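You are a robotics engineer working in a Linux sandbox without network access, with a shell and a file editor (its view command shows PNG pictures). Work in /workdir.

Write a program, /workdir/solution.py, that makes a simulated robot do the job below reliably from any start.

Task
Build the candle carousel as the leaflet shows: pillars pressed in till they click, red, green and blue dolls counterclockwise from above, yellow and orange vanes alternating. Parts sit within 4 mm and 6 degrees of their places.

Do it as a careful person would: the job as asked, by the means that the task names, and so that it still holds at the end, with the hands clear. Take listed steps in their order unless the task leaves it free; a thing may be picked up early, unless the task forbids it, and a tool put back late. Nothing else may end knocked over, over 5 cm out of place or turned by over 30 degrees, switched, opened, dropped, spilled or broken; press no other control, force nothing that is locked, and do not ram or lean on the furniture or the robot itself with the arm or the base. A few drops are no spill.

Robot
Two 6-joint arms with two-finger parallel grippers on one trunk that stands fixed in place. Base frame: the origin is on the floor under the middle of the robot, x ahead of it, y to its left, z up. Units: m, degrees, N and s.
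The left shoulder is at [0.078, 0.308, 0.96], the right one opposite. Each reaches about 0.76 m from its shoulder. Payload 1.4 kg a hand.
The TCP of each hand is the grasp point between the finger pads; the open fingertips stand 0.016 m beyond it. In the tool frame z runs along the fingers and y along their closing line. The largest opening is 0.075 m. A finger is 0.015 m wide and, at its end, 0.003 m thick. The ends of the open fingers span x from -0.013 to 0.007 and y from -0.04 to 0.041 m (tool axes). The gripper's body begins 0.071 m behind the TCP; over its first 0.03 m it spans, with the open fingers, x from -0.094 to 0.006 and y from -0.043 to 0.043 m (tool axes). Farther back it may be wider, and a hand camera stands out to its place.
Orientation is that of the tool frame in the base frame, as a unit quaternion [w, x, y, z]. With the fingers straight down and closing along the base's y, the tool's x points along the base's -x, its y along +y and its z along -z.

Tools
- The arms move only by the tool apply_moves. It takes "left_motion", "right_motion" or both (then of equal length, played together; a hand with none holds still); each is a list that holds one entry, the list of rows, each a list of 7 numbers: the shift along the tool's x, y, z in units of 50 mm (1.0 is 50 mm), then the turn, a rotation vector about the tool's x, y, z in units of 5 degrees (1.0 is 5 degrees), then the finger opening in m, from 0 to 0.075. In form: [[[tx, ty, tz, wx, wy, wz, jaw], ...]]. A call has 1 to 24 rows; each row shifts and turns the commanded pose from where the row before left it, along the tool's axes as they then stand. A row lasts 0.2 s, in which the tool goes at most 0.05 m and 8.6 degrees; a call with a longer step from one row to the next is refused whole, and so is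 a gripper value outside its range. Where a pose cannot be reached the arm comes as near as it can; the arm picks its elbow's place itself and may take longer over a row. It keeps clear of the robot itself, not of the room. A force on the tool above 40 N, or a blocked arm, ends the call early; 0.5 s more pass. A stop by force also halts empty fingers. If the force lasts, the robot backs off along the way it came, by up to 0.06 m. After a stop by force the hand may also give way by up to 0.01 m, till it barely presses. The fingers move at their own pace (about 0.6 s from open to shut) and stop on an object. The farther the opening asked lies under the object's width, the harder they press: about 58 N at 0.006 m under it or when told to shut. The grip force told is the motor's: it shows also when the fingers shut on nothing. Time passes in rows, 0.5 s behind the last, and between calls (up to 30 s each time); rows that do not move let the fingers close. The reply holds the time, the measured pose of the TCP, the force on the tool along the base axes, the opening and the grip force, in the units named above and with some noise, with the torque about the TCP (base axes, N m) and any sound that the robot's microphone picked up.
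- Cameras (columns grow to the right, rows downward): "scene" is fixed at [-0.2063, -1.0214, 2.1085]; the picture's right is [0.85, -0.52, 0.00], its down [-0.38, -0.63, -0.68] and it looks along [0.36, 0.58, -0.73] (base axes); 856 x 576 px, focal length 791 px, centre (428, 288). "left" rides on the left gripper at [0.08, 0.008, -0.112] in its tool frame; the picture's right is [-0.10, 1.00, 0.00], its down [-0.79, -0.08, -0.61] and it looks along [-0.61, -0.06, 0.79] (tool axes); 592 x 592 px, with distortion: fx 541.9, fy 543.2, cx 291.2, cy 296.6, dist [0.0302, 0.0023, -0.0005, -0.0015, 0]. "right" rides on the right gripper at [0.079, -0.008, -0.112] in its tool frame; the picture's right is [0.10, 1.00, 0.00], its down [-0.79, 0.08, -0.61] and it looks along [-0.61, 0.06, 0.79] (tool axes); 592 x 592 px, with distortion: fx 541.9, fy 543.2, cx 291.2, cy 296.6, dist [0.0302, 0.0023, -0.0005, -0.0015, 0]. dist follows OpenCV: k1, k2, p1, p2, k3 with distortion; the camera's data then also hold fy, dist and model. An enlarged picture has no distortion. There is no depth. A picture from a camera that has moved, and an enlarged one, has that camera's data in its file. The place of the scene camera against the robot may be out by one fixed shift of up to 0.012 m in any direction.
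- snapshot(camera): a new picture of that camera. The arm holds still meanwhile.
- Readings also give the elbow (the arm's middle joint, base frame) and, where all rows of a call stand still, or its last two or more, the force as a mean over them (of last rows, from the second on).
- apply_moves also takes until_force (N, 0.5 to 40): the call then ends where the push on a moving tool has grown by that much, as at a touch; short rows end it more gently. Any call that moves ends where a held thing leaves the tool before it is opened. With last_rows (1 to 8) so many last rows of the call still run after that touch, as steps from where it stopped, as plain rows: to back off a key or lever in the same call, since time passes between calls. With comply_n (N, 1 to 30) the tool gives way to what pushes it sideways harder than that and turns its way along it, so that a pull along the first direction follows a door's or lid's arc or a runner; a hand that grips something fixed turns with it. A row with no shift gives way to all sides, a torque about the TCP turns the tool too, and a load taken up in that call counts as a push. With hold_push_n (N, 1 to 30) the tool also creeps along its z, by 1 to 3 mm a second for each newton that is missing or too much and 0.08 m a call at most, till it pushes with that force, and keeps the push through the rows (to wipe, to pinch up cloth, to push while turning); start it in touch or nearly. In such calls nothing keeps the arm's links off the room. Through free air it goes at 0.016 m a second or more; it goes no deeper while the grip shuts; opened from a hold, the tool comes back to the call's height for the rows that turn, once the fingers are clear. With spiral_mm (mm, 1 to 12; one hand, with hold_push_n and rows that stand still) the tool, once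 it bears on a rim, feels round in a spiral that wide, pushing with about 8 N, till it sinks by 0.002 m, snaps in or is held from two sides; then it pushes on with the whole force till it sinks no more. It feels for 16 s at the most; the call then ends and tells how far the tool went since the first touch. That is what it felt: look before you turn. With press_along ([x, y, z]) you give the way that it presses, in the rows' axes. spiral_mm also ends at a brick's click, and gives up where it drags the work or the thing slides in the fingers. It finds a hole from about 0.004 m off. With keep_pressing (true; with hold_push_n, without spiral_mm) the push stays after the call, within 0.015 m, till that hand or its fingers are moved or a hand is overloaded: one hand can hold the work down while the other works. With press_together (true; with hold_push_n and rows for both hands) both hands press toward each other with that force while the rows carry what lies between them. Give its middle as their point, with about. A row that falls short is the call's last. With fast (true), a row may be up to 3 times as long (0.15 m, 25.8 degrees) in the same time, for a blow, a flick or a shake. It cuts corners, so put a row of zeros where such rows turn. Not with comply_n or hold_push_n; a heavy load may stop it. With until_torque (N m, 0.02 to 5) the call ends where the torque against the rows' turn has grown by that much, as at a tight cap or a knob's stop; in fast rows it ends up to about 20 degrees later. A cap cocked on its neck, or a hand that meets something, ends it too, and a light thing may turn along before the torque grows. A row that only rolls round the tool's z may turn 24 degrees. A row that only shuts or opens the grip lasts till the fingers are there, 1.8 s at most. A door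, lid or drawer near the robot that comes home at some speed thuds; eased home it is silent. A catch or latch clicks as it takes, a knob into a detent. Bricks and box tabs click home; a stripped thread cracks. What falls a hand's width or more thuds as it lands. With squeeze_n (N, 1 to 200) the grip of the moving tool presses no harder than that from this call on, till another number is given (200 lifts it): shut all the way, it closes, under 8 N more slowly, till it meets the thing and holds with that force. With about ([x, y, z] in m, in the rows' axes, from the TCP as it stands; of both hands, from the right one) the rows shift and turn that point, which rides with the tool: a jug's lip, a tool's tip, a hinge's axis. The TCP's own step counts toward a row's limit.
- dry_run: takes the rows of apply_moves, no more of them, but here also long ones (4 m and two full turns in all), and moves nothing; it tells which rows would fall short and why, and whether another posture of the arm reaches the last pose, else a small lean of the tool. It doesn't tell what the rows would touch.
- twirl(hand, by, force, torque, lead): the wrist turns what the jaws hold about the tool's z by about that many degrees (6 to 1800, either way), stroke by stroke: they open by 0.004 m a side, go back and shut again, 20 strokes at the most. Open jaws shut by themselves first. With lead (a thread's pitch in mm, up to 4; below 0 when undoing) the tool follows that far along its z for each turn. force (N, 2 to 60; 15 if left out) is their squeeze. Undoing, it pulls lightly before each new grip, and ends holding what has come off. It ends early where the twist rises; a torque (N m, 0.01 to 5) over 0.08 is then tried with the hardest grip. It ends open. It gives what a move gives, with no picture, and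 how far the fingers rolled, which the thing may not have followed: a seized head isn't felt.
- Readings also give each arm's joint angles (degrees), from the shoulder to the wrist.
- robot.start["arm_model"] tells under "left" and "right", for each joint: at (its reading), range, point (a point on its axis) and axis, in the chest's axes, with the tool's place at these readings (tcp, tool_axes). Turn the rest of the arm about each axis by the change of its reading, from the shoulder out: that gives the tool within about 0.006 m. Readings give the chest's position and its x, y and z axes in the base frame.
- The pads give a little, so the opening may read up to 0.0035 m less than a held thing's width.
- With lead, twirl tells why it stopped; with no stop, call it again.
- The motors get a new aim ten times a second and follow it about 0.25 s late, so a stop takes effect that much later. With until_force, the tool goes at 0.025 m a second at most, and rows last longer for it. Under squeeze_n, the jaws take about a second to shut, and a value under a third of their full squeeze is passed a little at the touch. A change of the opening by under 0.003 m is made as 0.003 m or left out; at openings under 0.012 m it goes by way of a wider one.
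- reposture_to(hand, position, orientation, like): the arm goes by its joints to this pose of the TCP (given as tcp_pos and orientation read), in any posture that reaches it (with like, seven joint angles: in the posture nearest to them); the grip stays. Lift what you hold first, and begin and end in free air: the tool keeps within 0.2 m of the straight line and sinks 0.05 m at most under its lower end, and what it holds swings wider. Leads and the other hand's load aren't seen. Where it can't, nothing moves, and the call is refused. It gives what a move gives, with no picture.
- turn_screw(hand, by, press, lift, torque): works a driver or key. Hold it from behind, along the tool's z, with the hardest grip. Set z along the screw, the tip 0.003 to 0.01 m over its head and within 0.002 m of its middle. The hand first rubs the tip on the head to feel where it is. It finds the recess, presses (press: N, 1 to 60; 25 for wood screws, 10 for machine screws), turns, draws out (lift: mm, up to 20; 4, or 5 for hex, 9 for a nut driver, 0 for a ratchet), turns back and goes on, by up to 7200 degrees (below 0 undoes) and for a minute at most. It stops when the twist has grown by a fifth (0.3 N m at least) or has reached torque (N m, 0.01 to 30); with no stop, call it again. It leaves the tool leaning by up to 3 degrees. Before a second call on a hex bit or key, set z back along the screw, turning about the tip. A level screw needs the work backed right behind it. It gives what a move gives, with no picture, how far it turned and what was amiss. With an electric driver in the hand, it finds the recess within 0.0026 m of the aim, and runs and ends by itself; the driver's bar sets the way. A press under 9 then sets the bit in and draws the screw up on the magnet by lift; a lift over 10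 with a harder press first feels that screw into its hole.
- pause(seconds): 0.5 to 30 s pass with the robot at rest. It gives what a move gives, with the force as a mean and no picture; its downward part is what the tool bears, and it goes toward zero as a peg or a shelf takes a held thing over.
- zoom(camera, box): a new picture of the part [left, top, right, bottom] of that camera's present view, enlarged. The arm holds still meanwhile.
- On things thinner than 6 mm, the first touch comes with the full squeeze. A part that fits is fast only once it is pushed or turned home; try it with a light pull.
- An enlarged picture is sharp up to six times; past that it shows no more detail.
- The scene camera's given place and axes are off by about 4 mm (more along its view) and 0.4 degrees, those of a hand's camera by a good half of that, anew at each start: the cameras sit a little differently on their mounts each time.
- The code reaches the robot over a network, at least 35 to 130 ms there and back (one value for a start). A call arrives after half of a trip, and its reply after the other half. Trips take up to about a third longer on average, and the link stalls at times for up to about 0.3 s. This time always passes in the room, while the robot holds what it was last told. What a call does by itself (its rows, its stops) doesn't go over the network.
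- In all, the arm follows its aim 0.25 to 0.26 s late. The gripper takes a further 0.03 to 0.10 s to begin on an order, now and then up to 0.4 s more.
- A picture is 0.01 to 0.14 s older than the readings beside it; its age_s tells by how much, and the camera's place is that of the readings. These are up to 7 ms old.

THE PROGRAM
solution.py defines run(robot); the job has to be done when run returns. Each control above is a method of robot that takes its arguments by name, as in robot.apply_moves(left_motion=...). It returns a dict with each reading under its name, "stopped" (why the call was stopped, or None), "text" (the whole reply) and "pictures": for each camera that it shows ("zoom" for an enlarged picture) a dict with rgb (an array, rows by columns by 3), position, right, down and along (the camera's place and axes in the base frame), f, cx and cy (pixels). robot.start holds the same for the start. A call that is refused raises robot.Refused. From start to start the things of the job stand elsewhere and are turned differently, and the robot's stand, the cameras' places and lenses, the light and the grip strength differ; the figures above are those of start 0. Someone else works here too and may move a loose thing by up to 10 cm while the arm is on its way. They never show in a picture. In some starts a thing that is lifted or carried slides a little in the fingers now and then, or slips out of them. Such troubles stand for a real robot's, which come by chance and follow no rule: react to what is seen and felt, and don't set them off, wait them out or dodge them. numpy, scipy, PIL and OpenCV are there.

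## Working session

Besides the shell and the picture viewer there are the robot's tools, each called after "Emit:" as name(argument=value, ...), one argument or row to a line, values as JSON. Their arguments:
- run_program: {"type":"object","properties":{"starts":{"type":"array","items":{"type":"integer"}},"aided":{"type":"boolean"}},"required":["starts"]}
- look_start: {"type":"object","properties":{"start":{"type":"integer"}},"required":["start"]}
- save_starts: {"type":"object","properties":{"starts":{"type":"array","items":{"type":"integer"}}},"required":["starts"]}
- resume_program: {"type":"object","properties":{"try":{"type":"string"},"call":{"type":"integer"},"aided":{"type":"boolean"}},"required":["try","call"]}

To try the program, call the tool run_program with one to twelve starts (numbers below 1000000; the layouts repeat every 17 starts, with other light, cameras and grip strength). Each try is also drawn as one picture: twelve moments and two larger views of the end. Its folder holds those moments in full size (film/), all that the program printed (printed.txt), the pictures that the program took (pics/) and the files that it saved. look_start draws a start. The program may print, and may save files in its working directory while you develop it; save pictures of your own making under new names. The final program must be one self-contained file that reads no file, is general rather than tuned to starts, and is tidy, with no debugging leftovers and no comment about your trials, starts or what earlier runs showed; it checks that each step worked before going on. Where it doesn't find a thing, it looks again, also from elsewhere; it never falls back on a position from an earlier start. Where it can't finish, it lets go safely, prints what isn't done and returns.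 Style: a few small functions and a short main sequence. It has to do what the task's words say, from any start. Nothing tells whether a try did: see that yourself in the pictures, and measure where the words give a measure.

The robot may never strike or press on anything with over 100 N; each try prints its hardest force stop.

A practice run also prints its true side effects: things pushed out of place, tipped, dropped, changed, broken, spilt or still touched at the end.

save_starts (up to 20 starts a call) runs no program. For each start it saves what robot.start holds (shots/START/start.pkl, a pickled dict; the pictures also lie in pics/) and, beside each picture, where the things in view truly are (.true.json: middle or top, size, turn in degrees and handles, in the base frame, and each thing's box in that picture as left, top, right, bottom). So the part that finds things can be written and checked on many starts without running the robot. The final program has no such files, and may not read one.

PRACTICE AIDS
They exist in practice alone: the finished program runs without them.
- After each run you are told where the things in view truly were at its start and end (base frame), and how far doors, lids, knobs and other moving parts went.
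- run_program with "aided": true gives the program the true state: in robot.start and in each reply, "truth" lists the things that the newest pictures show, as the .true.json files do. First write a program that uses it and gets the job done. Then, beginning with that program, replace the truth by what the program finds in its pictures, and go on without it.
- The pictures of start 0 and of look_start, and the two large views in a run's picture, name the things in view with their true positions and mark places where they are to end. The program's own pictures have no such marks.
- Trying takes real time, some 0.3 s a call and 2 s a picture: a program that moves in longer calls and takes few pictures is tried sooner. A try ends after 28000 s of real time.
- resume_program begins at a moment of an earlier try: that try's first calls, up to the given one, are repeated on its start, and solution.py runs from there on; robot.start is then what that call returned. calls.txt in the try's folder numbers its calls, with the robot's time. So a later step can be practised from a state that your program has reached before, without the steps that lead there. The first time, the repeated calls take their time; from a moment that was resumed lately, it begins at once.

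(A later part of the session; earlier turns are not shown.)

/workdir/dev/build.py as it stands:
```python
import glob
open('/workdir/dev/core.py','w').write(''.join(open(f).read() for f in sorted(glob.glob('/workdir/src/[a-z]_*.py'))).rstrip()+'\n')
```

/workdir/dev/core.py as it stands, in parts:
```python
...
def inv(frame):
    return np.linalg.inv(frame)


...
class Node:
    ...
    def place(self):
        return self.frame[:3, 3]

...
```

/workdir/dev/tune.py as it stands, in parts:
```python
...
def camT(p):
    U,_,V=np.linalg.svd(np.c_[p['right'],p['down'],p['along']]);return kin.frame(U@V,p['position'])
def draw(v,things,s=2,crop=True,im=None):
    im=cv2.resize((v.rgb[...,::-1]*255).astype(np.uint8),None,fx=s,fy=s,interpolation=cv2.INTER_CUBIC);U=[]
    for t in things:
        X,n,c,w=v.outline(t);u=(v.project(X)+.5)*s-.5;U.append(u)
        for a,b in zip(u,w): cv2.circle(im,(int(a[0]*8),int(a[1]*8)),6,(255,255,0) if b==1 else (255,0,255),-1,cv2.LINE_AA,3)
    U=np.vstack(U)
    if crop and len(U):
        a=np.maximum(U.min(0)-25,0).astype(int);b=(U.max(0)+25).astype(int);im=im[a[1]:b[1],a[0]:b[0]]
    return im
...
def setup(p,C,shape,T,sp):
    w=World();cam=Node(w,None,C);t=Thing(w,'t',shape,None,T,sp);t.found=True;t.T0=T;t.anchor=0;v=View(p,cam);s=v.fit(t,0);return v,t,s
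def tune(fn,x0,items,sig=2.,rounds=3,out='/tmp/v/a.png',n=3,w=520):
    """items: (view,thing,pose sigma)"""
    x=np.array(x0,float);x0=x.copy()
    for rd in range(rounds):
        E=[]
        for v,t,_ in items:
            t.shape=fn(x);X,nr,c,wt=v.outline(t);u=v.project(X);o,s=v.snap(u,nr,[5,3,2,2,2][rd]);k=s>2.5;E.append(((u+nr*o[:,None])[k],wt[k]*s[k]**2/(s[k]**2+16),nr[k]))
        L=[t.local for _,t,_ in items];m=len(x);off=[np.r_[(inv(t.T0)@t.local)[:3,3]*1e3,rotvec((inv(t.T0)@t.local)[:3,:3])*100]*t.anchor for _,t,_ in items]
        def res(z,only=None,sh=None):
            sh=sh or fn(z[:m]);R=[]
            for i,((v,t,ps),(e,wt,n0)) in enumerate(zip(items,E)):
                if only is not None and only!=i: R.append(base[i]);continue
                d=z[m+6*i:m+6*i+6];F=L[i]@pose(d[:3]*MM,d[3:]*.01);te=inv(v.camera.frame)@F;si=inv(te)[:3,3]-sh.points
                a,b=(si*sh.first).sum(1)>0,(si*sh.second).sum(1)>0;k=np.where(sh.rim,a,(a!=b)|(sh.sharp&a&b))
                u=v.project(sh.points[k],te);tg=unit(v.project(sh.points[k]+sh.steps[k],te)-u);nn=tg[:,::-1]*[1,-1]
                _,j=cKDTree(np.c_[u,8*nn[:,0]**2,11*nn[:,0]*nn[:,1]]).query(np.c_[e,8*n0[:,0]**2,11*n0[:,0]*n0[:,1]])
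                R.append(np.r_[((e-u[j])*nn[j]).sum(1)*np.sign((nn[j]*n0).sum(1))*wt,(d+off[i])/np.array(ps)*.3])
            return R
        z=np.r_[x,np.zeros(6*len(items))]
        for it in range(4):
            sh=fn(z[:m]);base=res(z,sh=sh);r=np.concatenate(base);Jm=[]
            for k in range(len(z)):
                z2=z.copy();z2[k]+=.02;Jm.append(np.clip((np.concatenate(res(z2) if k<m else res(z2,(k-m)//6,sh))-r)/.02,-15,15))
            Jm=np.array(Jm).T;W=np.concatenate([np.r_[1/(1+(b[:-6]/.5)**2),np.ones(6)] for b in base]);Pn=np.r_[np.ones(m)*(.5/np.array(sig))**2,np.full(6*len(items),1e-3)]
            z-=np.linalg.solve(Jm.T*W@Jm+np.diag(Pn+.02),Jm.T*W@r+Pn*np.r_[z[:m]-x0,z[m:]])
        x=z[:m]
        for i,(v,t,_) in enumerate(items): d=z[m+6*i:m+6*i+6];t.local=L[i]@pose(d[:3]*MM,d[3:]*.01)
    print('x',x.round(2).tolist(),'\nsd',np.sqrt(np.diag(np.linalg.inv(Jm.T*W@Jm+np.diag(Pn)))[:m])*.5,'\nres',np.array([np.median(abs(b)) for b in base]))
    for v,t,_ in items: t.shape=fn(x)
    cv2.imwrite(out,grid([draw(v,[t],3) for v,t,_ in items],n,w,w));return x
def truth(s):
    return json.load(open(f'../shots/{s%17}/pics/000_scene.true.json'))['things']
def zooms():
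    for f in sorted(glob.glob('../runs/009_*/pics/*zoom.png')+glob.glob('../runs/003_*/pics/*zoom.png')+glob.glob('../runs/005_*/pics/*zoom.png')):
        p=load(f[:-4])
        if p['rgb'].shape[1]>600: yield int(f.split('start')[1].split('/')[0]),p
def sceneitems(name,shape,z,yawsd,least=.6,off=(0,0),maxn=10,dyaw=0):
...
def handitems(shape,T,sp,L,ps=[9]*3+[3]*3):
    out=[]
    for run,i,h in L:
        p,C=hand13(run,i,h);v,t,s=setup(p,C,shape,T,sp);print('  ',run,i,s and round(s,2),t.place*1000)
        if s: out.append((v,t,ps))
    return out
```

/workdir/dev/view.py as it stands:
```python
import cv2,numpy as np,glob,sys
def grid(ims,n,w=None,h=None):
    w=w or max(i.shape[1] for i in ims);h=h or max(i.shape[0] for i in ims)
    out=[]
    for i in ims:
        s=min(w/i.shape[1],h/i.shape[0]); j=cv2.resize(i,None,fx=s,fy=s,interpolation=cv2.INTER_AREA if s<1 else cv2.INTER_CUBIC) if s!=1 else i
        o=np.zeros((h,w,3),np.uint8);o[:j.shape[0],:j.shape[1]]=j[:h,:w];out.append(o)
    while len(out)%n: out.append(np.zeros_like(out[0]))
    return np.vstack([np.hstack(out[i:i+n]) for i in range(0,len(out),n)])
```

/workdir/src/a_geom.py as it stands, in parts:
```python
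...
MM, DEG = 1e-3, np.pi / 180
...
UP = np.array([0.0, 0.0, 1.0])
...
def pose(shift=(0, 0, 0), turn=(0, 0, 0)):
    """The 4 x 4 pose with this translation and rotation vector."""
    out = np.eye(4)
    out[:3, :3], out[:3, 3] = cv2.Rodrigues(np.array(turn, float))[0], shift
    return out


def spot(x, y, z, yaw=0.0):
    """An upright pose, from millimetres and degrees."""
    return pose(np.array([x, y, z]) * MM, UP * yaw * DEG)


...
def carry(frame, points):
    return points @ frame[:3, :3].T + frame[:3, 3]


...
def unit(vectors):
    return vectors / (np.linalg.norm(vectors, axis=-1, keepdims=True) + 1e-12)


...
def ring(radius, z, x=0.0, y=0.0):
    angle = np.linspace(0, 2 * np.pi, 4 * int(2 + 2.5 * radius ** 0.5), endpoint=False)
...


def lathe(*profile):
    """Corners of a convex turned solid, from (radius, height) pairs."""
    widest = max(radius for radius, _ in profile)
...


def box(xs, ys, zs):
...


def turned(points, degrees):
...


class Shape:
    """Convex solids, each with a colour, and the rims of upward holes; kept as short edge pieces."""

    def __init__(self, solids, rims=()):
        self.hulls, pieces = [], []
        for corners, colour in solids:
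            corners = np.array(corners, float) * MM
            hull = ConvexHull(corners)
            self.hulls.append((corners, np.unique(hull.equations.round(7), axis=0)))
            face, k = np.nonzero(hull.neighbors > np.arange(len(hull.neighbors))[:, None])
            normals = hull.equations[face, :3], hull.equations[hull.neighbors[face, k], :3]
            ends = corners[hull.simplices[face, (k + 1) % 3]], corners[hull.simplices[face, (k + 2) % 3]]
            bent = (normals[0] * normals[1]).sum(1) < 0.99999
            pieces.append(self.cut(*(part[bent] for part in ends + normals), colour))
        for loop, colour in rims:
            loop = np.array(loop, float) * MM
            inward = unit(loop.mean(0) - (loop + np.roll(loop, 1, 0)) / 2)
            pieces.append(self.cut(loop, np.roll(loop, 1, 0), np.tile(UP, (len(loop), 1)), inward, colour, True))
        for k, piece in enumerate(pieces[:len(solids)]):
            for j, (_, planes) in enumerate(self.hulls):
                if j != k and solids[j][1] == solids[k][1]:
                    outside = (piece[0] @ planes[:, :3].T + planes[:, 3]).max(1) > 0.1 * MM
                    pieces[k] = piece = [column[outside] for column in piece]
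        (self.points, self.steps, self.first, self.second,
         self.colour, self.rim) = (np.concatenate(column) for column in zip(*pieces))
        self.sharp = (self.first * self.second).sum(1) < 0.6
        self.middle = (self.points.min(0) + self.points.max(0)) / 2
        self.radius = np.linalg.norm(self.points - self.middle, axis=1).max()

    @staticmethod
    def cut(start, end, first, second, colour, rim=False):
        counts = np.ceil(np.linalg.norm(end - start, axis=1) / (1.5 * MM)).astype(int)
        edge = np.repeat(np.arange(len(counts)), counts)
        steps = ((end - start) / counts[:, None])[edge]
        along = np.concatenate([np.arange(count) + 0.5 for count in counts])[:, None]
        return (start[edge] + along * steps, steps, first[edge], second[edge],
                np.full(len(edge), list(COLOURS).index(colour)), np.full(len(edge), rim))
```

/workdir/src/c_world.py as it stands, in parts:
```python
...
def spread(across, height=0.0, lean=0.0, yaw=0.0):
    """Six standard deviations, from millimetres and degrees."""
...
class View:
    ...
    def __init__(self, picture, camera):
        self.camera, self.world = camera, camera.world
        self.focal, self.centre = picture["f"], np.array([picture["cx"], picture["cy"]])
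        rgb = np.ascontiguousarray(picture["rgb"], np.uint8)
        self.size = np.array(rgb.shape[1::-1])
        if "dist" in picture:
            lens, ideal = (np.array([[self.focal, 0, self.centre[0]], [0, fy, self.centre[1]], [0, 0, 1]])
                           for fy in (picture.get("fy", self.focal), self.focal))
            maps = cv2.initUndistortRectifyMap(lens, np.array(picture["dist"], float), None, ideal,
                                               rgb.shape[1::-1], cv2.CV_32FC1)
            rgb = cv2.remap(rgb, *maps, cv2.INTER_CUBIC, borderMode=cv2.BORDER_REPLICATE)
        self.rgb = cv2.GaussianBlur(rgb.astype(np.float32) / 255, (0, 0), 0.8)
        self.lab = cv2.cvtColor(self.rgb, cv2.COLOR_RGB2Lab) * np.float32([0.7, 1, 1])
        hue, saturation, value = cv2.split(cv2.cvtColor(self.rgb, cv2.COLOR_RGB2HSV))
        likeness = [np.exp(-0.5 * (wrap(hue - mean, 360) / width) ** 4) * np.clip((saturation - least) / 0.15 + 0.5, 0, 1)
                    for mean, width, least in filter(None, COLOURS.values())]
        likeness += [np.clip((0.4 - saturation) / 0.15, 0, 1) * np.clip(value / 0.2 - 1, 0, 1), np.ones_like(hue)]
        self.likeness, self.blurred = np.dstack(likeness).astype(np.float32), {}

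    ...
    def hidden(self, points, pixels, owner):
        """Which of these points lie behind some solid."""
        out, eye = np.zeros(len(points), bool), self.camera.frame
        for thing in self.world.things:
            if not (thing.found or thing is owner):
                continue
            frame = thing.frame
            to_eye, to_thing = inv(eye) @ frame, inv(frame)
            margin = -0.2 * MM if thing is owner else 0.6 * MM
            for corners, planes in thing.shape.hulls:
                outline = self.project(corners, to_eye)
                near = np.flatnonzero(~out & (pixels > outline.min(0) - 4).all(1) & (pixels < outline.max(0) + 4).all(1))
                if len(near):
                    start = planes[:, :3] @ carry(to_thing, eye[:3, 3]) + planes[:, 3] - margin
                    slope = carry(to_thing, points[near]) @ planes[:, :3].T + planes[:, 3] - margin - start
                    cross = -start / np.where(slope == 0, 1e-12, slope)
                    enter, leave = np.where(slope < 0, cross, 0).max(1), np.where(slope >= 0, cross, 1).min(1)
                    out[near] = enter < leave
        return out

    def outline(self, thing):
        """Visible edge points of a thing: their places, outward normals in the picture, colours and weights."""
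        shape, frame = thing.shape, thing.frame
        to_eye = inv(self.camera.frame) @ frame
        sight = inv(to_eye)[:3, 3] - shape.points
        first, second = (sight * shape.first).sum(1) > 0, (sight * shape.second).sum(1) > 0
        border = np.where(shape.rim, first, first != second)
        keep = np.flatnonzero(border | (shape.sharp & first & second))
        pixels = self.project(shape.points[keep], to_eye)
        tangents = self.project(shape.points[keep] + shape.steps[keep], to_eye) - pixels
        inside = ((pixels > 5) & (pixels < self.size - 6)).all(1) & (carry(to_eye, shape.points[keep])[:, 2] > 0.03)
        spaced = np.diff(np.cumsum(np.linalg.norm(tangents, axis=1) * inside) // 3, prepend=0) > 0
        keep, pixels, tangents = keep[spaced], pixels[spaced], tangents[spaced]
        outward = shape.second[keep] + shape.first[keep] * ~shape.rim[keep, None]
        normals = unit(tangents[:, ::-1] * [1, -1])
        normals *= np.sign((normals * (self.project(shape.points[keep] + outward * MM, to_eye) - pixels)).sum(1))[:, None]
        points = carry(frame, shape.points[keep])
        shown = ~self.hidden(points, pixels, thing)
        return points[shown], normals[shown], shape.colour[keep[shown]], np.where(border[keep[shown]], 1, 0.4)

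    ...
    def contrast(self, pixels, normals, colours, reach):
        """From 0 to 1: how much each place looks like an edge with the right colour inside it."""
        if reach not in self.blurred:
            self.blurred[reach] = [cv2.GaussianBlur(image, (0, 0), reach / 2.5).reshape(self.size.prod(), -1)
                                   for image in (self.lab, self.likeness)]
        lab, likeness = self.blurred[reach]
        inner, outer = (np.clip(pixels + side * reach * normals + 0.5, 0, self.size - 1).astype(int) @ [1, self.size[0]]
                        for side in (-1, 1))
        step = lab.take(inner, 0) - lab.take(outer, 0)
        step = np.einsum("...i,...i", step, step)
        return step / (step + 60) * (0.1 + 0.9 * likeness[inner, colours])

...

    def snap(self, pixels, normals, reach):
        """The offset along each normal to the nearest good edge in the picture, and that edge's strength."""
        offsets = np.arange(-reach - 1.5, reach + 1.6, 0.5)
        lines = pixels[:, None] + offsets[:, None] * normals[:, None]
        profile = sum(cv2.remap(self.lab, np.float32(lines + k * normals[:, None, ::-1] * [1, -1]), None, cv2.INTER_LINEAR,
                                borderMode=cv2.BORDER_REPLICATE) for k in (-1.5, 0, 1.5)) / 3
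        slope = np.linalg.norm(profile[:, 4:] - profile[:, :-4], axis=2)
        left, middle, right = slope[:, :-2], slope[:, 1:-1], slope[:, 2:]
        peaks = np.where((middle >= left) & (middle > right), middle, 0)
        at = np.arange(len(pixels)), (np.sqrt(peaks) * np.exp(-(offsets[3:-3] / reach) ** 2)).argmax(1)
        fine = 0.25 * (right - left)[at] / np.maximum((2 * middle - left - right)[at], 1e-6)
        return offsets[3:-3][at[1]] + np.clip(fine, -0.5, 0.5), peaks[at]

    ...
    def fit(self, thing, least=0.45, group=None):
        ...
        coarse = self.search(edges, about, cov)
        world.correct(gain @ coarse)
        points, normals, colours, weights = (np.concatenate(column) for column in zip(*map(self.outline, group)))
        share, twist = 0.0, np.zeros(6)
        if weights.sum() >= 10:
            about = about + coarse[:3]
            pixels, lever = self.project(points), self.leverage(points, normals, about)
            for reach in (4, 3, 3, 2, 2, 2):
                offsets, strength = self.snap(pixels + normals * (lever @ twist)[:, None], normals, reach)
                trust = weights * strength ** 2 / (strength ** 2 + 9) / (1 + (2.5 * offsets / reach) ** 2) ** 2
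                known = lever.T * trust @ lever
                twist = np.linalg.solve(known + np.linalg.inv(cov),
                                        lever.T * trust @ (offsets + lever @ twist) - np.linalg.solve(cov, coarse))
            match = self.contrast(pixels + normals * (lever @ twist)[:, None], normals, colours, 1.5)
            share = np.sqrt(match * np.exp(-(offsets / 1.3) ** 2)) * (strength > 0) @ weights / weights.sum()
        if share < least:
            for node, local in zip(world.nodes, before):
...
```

View /tmp/v/a.png

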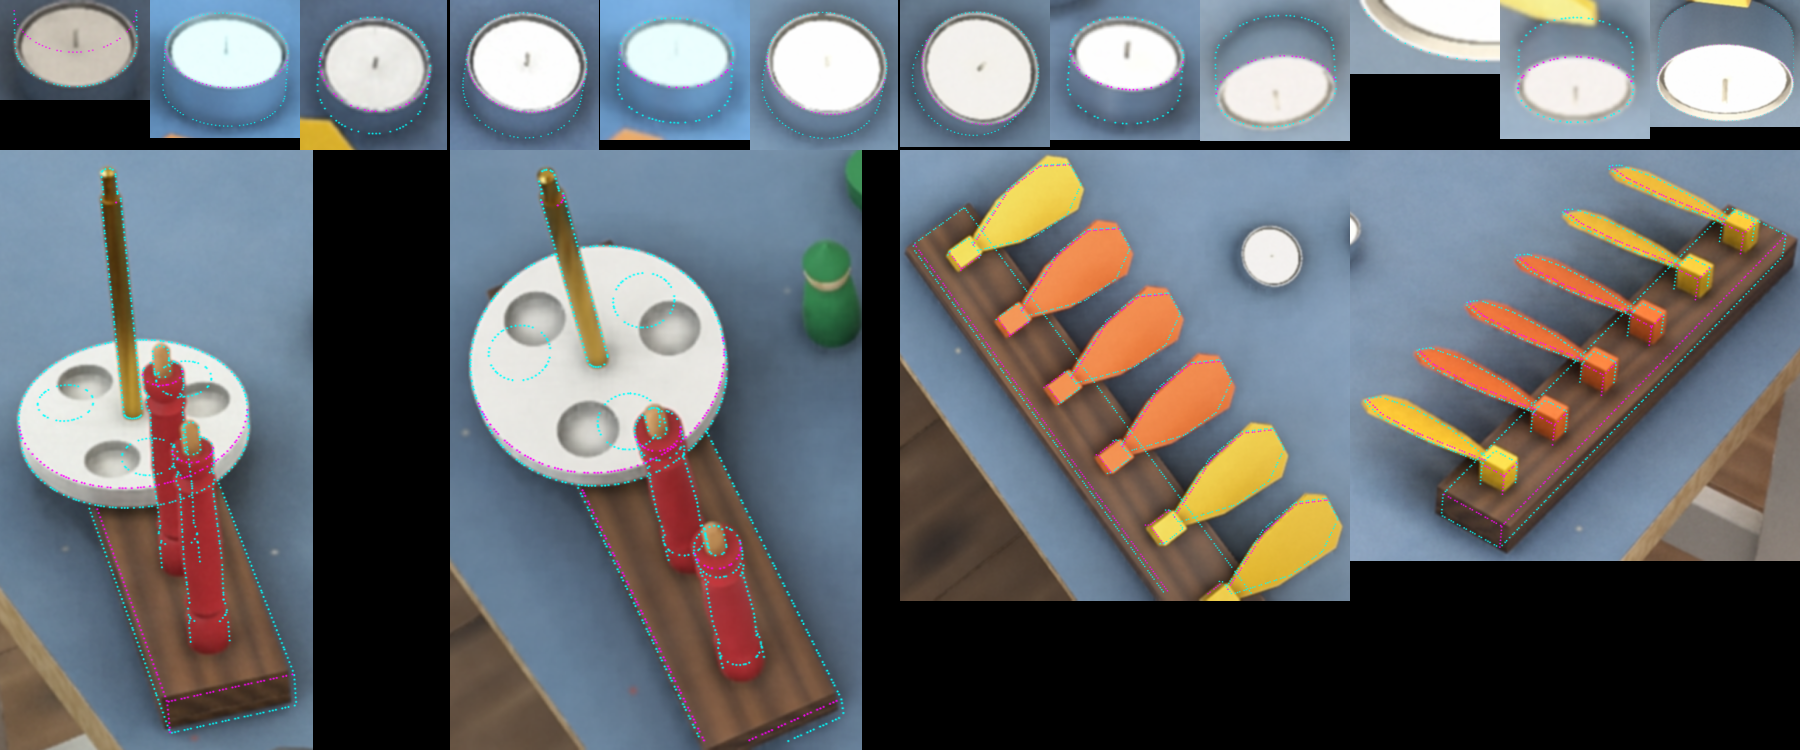

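```bash
cd /workdir/src; python3 - <<'E'
s=open('a_geom.py').read()
a=s.index('class Shape:');b=s.index('    @staticmethod')
s=s[:a]+'''class Shape:
    """Convex solids and level loops drawn on them, each with a colour; kept as short edge pieces.

    A loop is a "hole" (the colour lies round it), a "disc" (the colour fills it) or a "floor" (a
    sunken disc, of which only the far side shows).
    """

    def __init__(self, solids, loops=()):
        hulls = [ConvexHull(np.array(corners, float) * MM) for corners, _ in solids]
        self.hulls = [(hull.points, np.unique(hull.equations.round(7), axis=0)) for hull in hulls]
        pieces = []
        for hull, (_, colour) in zip(hulls, solids):
            face, k = np.nonzero(hull.neighbors > np.arange(len(hull.neighbors))[:, None])
            normals = hull.equations[face, :3], hull.equations[hull.neighbors[face, k], :3]
            ends = hull.points[hull.simplices[face, (k + 1) % 3]], hull.points[hull.simplices[face, (k + 2) % 3]]
            bent = (normals[0] * normals[1]).sum(1) < 0.99999
            piece = self.cut(*(part[bent] for part in ends + normals), colour, False)
            for (corners, planes), (_, other) in zip(self.hulls, solids):
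                if corners is not hull.points:
                    outside = depth_outside(planes, piece[0]) > (0.1 if other == colour else -0.1) * MM
                    piece = [column[outside] for column in piece]
            pieces.append(piece)
        for loop, colour, kind in loops:
            loop = np.array(loop, float) * MM
            inward = unit(loop.mean(0) - (loop + np.roll(loop, 1, 0)) / 2)
            facing = inward if kind == "floor" else 0 * inward + UP
            pieces.append(self.cut(loop, np.roll(loop, 1, 0), facing, inward if kind == "hole" else -inward, colour, True))
        (self.points, self.steps, self.first, self.second,
         self.colour, self.drawn) = (np.concatenate(column) for column in zip(*pieces))
        self.sharp = ((self.first * self.second).sum(1) < 0.6) & ~self.drawn
        self.middle = (self.points.min(0) + self.points.max(0)) / 2
        self.radius = np.linalg.norm(self.points - self.middle, axis=1).max()

'''+s[b:].replace('rim=False','drawn').replace('len(edge), rim)','len(edge), drawn)')
s=s.replace('class Shape:','''def depth_outside(planes, points):
    """How far points lie outside a convex solid (below 0: inside); a little short near its corners."""
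    return (points @ planes[:, :3].T + planes[:, 3]).max(-1)


class Shape:''')
open('a_geom.py','w').write(s)
s=open('c_world.py').read()
s=s.replace('shape.rim','shape.drawn').replace("out[near] = enter < leave","out[near] = (enter < leave) & ((leave < 1) | (thing is not owner))")
s=s.replace('''        return points[shown], normals[shown], shape.colour[keep[shown]], np.where(border[keep[shown]], 1, 0.4)''','''        keep = keep[shown]
        weights = np.where(border[keep], 1, 0.4) * np.where(shape.colour[keep] == list(COLOURS).index("dull"), 0.3, 1)
        return points[shown], normals[shown], shape.colour[keep], weights''')
s=s.replace('''np.clip(value / 0.2 - 1, 0, 1), np.ones_like(hue)]''','''np.clip(value / 0.2 - 1, 0, 1)] + [np.ones_like(hue)] * 2''')
s=s.replace("def snap(self, pixels, normals, reach):","def snap(self, pixels, normals, colours, reach):").replace("[:, None], normals, reach)","[:, None], normals, colours, reach)")
s=s.replace('''        at = np.arange(len(pixels)), (np.sqrt(peaks) * np.exp(-(offsets[3:-3] / reach) ** 2)).argmax(1)
''','''        inner = np.clip(lines[:, 3:-3] - 2 * normals[:, None] + 0.5, 0, self.size - 1).astype(int)
        peaks *= 0.3 + 0.7 * self.likeness[inner[..., 1], inner[..., 0], colours[:, None]]
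        at = np.arange(len(pixels)), (np.sqrt(peaks) * np.exp(-(offsets[3:-3] / reach) ** 2)).argmax(1)
''')
open('c_world.py','w').write(s)
E
cat > b_shapes.py <<'E'
# Hue, hue tolerance (degrees) and least saturation. "any" fits all colours; "dull" too, but its edges count little.
COLOURS = {"red": (355, 13, 0.35), "green": (140, 30, 0.3), "blue": (222, 16, 0.5), "yellow": (50, 12, 0.35),
           "orange": (20, 10, 0.45), "vane": (36, 26, 0.5), "wood": (35, 22, 0.12),
           "white": None, "any": None, "dull": None}

PILLAR_SPAN, LIGHT_SPAN, DOLL_SPAN, SLOT_SPAN = 74.3, 90.4, 34.1, 26.05
BASE_TOP, DISC_TOP, HUB_TOP, RACK_TOP = 20, 13.6, 16.4, 21


def doll_shape(colour):
    return Shape([(lathe((12.2, 0), (13, 0.8), (13, 11.5), (10.55, 33.5), (5.1, 39.5)), colour),
                  (lathe((5.1, 39.5), (9.15, 43.6), (10.6, 52.5)), "wood"),
                  (lathe((10.5, 52.5), (10.4, 53.3), (6.2, 60), (0.8, 66)), colour)])


def vane_shape(colour):
    pitch = 30 * DEG
    blade = [(x, w * np.cos(pitch) + t * np.sin(pitch), 11.8 + w * np.sin(pitch) - t * np.cos(pitch))
             for x, half in ((7.7, 4.8), (35, 16.3), (77.8, 21.1), (87.8, 12.1)) for w in (-half, half) for t in (-1.1, 1.1)]
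    return Shape([(box((-8.4, 8.4), (-6.45, 6.45), (0, 17.5)), colour), (blade, colour),
                  (box((-5.9, 5.9), (-3.9, 3.9), (-15, 0)), "dull")])


def finger_shape(side):
    cuts = [box((6.1, -4.6), (0, 2.9), [16]), box((6, -16.7), (0.2, 5.1), [4]), box((6, -30), (1.1, 7.8), [-10.5]),
            box((5.7, -66.2), (3.7, 24.6), [-50]), box((5.7, -85), (3.7, 33), [-71])]
    return Shape([(np.vstack(pair) * [1, side, 1], "any") for pair in zip(cuts, cuts[1:])])


BASE = Shape([(lathe((118.6, 1.2), (118.6, BASE_TOP)), "wood")],
             [(ring(r, BASE_TOP, x), "wood", "hole") for r, x in ((4.05, 0), (5, -PILLAR_SPAN), (5, PILLAR_SPAN))]
             + [(turned(ring(19.75, BASE_TOP, LIGHT_SPAN), a), "wood", "hole") for a in range(45, 360, 90)])
TURNTABLE = Shape([(lathe((55.3, 2.5), (55.3, DISC_TOP)), "white"), (lathe((4.6, DISC_TOP), (4.6, 143.5)), "wood"),
                   (lathe((3.2, 143.5), (3.2, 158), (2.2, 159)), "wood"),
                   (lathe((2.3, -14), (3.6, -12.5), (3.6, 2.5)), "wood")],
                  [(turned(ring(13.45, DISC_TOP, DOLL_SPAN), a), "white", "hole") for a in (0, 120, 240)])
PILLAR = Shape([(lathe((3, -13), (4.5, -11.5), (4.5, 0)), "wood"),
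                (lathe((9.1, 0), (9.1, 16.2), (6.7, 19.7)), "red"), (lathe((6.7, 19.7), (9.2, 24.7), (7.7, 27.1)), "red"),
                (lathe((7.7, 27.1), (9.05, 60), (7.45, 96.5)), "red"), (lathe((7.45, 96.5), (9.1, 98.5), (6.8, 103.3)), "red"),
                (lathe((6.8, 103.3), (9.1, 107.8), (9.1, 115.5)), "red"), (lathe((3.7, 115.5), (3.7, 129), (2, 131)), "wood")])
LIGHT = Shape([(lathe((19, 0), (19, 16)), "dull")], [(ring(18.8, 16), "white", "disc"), (ring(17.6, 13.5), "white", "floor")])
BRIDGE = Shape([(np.vstack([ring(13.1, z, x) for x in (-77.1, 77.1) for z in (0, 14.9)]), "green")],
               [(ring(r, 14.9, x), "green", "hole") for r, x in ((5.5, 0), (4.35, -PILLAR_SPAN), (4.35, PILLAR_SPAN))])
HUB = Shape([(lathe((38.9, 0), (38.9, HUB_TOP)), "wood"), (lathe((8.85, HUB_TOP), (8.85, 35.8), (6.05, 40.5), (2, 43)), "red")],
            [(turned([(SLOT_SPAN + x, y, HUB_TOP) for x, y in ((-6.3, -4.3), (6.3, -4.3), (6.3, 4.3), (-6.3, 4.3))], a),
              "wood", "hole") for a in range(0, 360, 60)])
HOLDER = Shape([(box((-48, 183), (-30, 30), (0, RACK_TOP)), "any")])
RACK = Shape([(box((-22, 22), (-152, 152), (0, RACK_TOP)), "any")])
PALM = Shape([(box((-94, 6), (-50, 50), (-100, -71)), "any"), (lathe((32, -100), (32, -200)) + [-44, 0, 0], "any")])


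E
cd ../dev; python3 build.py; sed -i 's/shape\.rim\|sh\.rim/sh.drawn/g; s/v.snap(u,nr,/v.snap(u,nr,c,/' tune.py
cat > g6.py <<'E'
from tune import *
fn=lambda x:Shape([(lathe((x[0], 0), (x[0], x[1])), "dull")], [(ring(x[2], x[1]), "white", "disc"), (ring(x[3], x[4]), "white", "floor")])
x=[19,16,18.8,17.6,13.5]
I=sceneitems('tea',fn(x),740,0,.5,maxn=5)
for P in ((506,-126),(512,-200)): I+=handitems(fn(x),spot(*P,737),spread(4,2,.5),(('010',14,'right'),))
I+=handitems(fn(x),spot(514,-202,735),spread(4,2,.5),(('010',15,'right'),))
I+=handitems(fn(x),spot(517,-200,740),spread(5,3,.5),(('008',112,'right'),))
tune(fn,x,I,rounds=4,sig=[.05,.5,1,1,1],out='/tmp/v/b.png',w=200,n=9)
def fh(x):
    S=[(box((x[0],x[1]), (x[2],x[3]), (RACK_TOP-x[4],RACK_TOP)), "any")]
    S+=[(c*1e3+[0,0,RACK_TOP+x[9]],'any') for c,_ in TURNTABLE.hulls]+[(c*1e3+[a,b,RACK_TOP],'any') for c,_ in PILLAR.hulls for a,b in ((x[5],x[6]),(x[7],x[8]))]
    return Shape(S)
x=[-48,183,-30,30,21,97.5,0,153,0,0]
I=sceneitems('turnt',fh(x),740,2,.4,maxn=6)
tune(fh,x,I,rounds=3,sig=4,out='/tmp/v/c.png',w=300,n=6)
def fr(x):
    V=vane_shape('vane')
    return Shape([(box((x[0],x[1]), (-x[2],x[2]), (RACK_TOP-x[3],RACK_TOP)), "any")]+[(carry(pose([0,(k-2.5)*x[4]*MM,RACK_TOP*MM],[x[6]*DEG,x[5]*DEG,0]),c)*1e3,'vane') for c,_ in V.hulls[:2] for k in range(6)])
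x=[-22,22,152,21,50,0,0];I=[]
for s,p in zooms():
    Y=[t for t in truth(s) if 'vane' in t['name']]
    if len(Y)==6:
        c=np.mean([t['centre'] for t in Y],0)*1e3;v,t,sh=setup(p,camT(p),fr(x),spot(c[0],c[1],740,Y[0]['yaw'])@spot(-40,0,0),spread(8,.5,.2,1))
        if sh and sh>.5 and len(v.outline(t)[0])>400:I.append((v,t,[2,2,2,.3,.3,3]))
I+=handitems(fr(x),spot(434.3,-297,740,7)@spot(-40,0,0),spread(4,2,1,1),(('010',14,'right'),('010',23,'right')))
tune(fr,x,I[-6:],rounds=4,sig=4,out='/tmp/v/d.png',w=300,n=6)
cv2.imwrite('/tmp/v/a.png',np.vstack([cv2.imread('/tmp/v/%s.png'%k) for k in 'bcd']))
E
time python3 g6.py
```

```text
tea 33 [0.77 0.74 0.78 0.79 0.79 0.78 0.78 0.77 0.72 0.76 0.72 0.78 0.74 0.69 0.73 0.74 0.74 0.73 0.72 0.72 0.68 0.67 0.72 0.76 0.7  0.74 0.74 0.73 0.73 0.68 0.69 0.67 0.54]
   010 14 0.75 [ 505.98 -126.18  737.41]
   010 14 0.77 [ 512.31 -199.37  736.65]
   010 15 0.77 [ 511.47 -198.8   737.48]
   008 112 0.74 [ 511.04 -198.57  739.36]
x [19.05, 15.58, 18.79, 17.05, 13.96] 
sd [0.02 0.18 0.02 0.04 0.18] 
res [0.09 0.1  0.1  0.08 0.09 0.07 0.03 0.07 0.05]
turnt 11 [0.86 0.83 0.81 0.8  0.79 0.85 0.83 0.76 0.69 0.67 0.52]
x [-48.0, 180.59, -30.19, 29.54, 20.44, 95.49, -0.22, 150.45, -0.13, 0.18] 
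sd [4.   0.13 0.09 0.1  0.08 0.14 0.09 0.15 0.11 0.16] 
res [0.08 0.13 0.07 0.09 0.09 0.06]
   010 14 0.53 [ 393.31 -304.76  739.88]
   010 23 0.43 [ 391.25 -302.65  738.52]
x [-22.95, 23.99, 150.72, 23.27, 50.37, 0.62, -0.03] 
sd [0.05 0.03 0.04 0.11 0.01 0.03 0.03] 
res [0.16 0.1  0.14 0.22 0.16 0.19]
real	0m41.315s
user	0m52.428s
sys	0m1.635s
```

View /tmp/v/a.png

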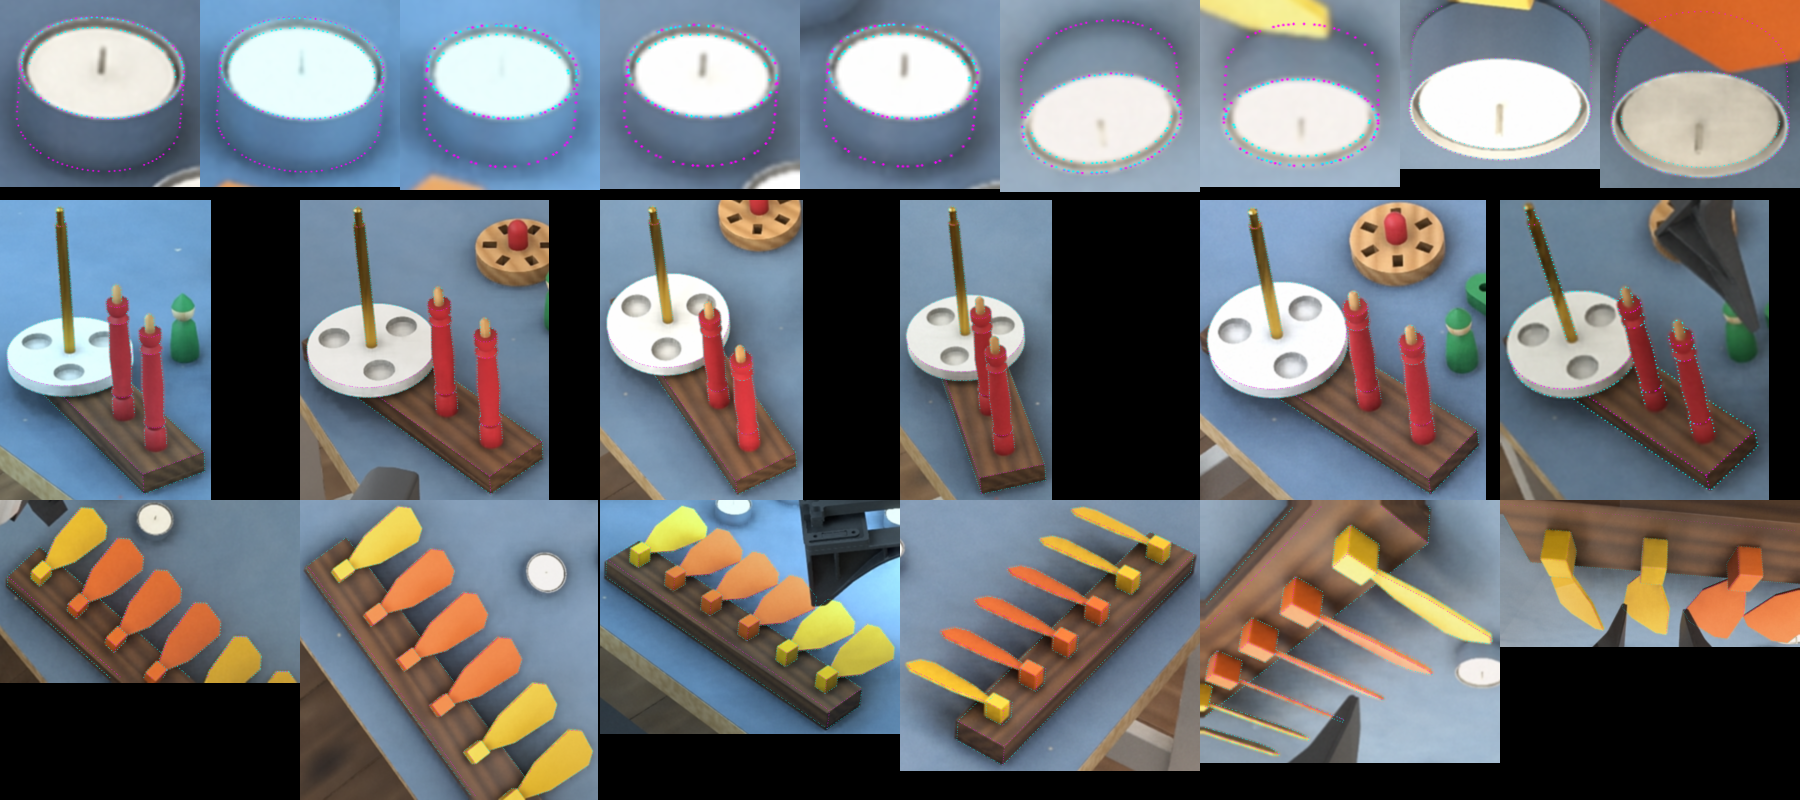

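```bash
cd /workdir/dev; cat > g7.py <<'E'
from tune import *
S={'base':(BASE,740,3),'hub':(HUB,740,15),'bridge':(BRIDGE,740,3),'turnt':(TURNTABLE,760.5,30),'tea':(LIGHT,740,0)}
for c in ('red','green','blue'): S[c+' carousel doll']=(doll_shape(c),740,0)
def scaled(sh,k):
    import copy;o=copy.copy(sh);o.points=sh.points*k;o.steps=sh.steps*k;o.hulls=[(c*k,p*[1,1,1,k]) for c,p in sh.hulls];return o
import collections
by=collections.defaultdict(list)
for s,p in zooms():
    for t in truth(s):
        for n,(sh,z,yw) in S.items():
            if n in t['name']:
                T=spot(t['centre'][0]*1e3,t['centre'][1]*1e3,z,t['yaw']);C=camT(p);c=carry(inv(C),T[:3,3]);u=c[:2]/c[2]*p['f']+[p['cx'],p['cy']]
                if 30<u[0]<826 and 30<u[1]<546:
                    v,th,q=setup(p,C,sh,T,spread(10,.01,.3,yw))
                    if q and q>.68: by[s].append((n,v,th,T))
res=collections.defaultdict(list)
import io,contextlib
for s,L in by.items():
    if len(L)<4: continue
    A=np.array([th.place[:2] for _,_,th,_ in L])@[1,1j];B=np.array([T[:2,3] for *_,T in L])@[1,1j];A-=A.mean();B-=B.mean();k=np.vdot(B,A)/np.vdot(B,B);e=abs(A-k*B)*1e3
    print(s,len(L),'scale %.4f'%abs(k),'res %.2f'%e.mean(),'span %.0f'%(abs(B).std()*1e3),end=' | ')
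    for n,v,th,T in L:
        if n in('base','hub','bridge','turnt'):
            sh=S[n][0]
            with contextlib.redirect_stdout(io.StringIO()): x=tune(lambda x:scaled(sh,1+x[0]/100),[0],[(v,th,[2,2,.01,.3,.3,3])],rounds=2,out='/tmp/v/x.png')
            res[n].append(x[0]-(abs(k)-1)*100)
    print()
for n,r in res.items(): print(n,np.array(r),np.median(r))
E
time python3 g7.py
```

```text
bash:  2274 Killed                     python3 g7.py

real	0m44.485s
user	0m17.254s
sys	0m15.529s
```

```bash
cd /workdir/src; python3 - <<'E'
s=open('c_world.py').read()
s=s.replace("self.likeness, self.blurred = np.dstack(likeness).astype(np.float32), {}","self.likeness, self.blurred = np.dstack([np.uint8(255 * layer) for layer in likeness]), {}")
s=s.replace("0.9 * likeness[inner, colours]","0.9 / 255 * likeness[inner, colours]").replace("0.7 * self.likeness[","0.7 / 255 * self.likeness[")
open('c_world.py','w').write(s)
E
cd ../dev; python3 build.py; sed -i 's/if q and q>.68: by\[s\].append((n,v,th,T))/v.blurred={};v.rgb=None if 0 else v.rgb.astype(np.float16)\n                    if q and q>.68: by[s].append((n,v if n in("base","hub","bridge","turnt") else None,th,T))/' g7.py; sed -i 's/cv2.resize((v.rgb\[...,::-1\]\*255)/cv2.resize((v.rgb[...,::-1].astype(np.float32)*255)/' tune.py; time python3 g7.py
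```

```text
16 10 scale 1.0076 res 0.36 span 71 | 
13 14 scale 1.0070 res 0.48 span 67 | 
0 4 scale 1.0117 res 0.22 span 42 | 
1 13 scale 1.0097 res 0.52 span 96 | 
10 10 scale 1.0093 res 0.52 span 105 | 
11 7 scale 1.0037 res 0.30 span 112 | 
12 7 scale 1.0009 res 0.34 span 144 | 
14 13 scale 1.0065 res 0.52 span 107 | 
15 6 scale 1.0031 res 0.52 span 183 | 
3 8 scale 1.0042 res 0.71 span 44 | 
base [-0.37 -0.76 -0.8  -0.59 -0.29 -0.59] -0.5912278425154043
turnt [-0.2  -0.65 -0.51 -0.69 -0.55 -0.42 -0.25 -0.01 -0.49 -0.34] -0.4570430517190485
hub [ 0.11  0.1  -0.39 -0.27 -0.22 -0.03 -0.18 -0.33 -0.04] -0.17538578487247825
bridge [-0.03 -0.44 -0.46 -0.73 -0.32 -0.34 -0.12 -0.06] -0.3277302111560254
real	0m38.157s
user	0m38.353s
sys	0m1.069s
```

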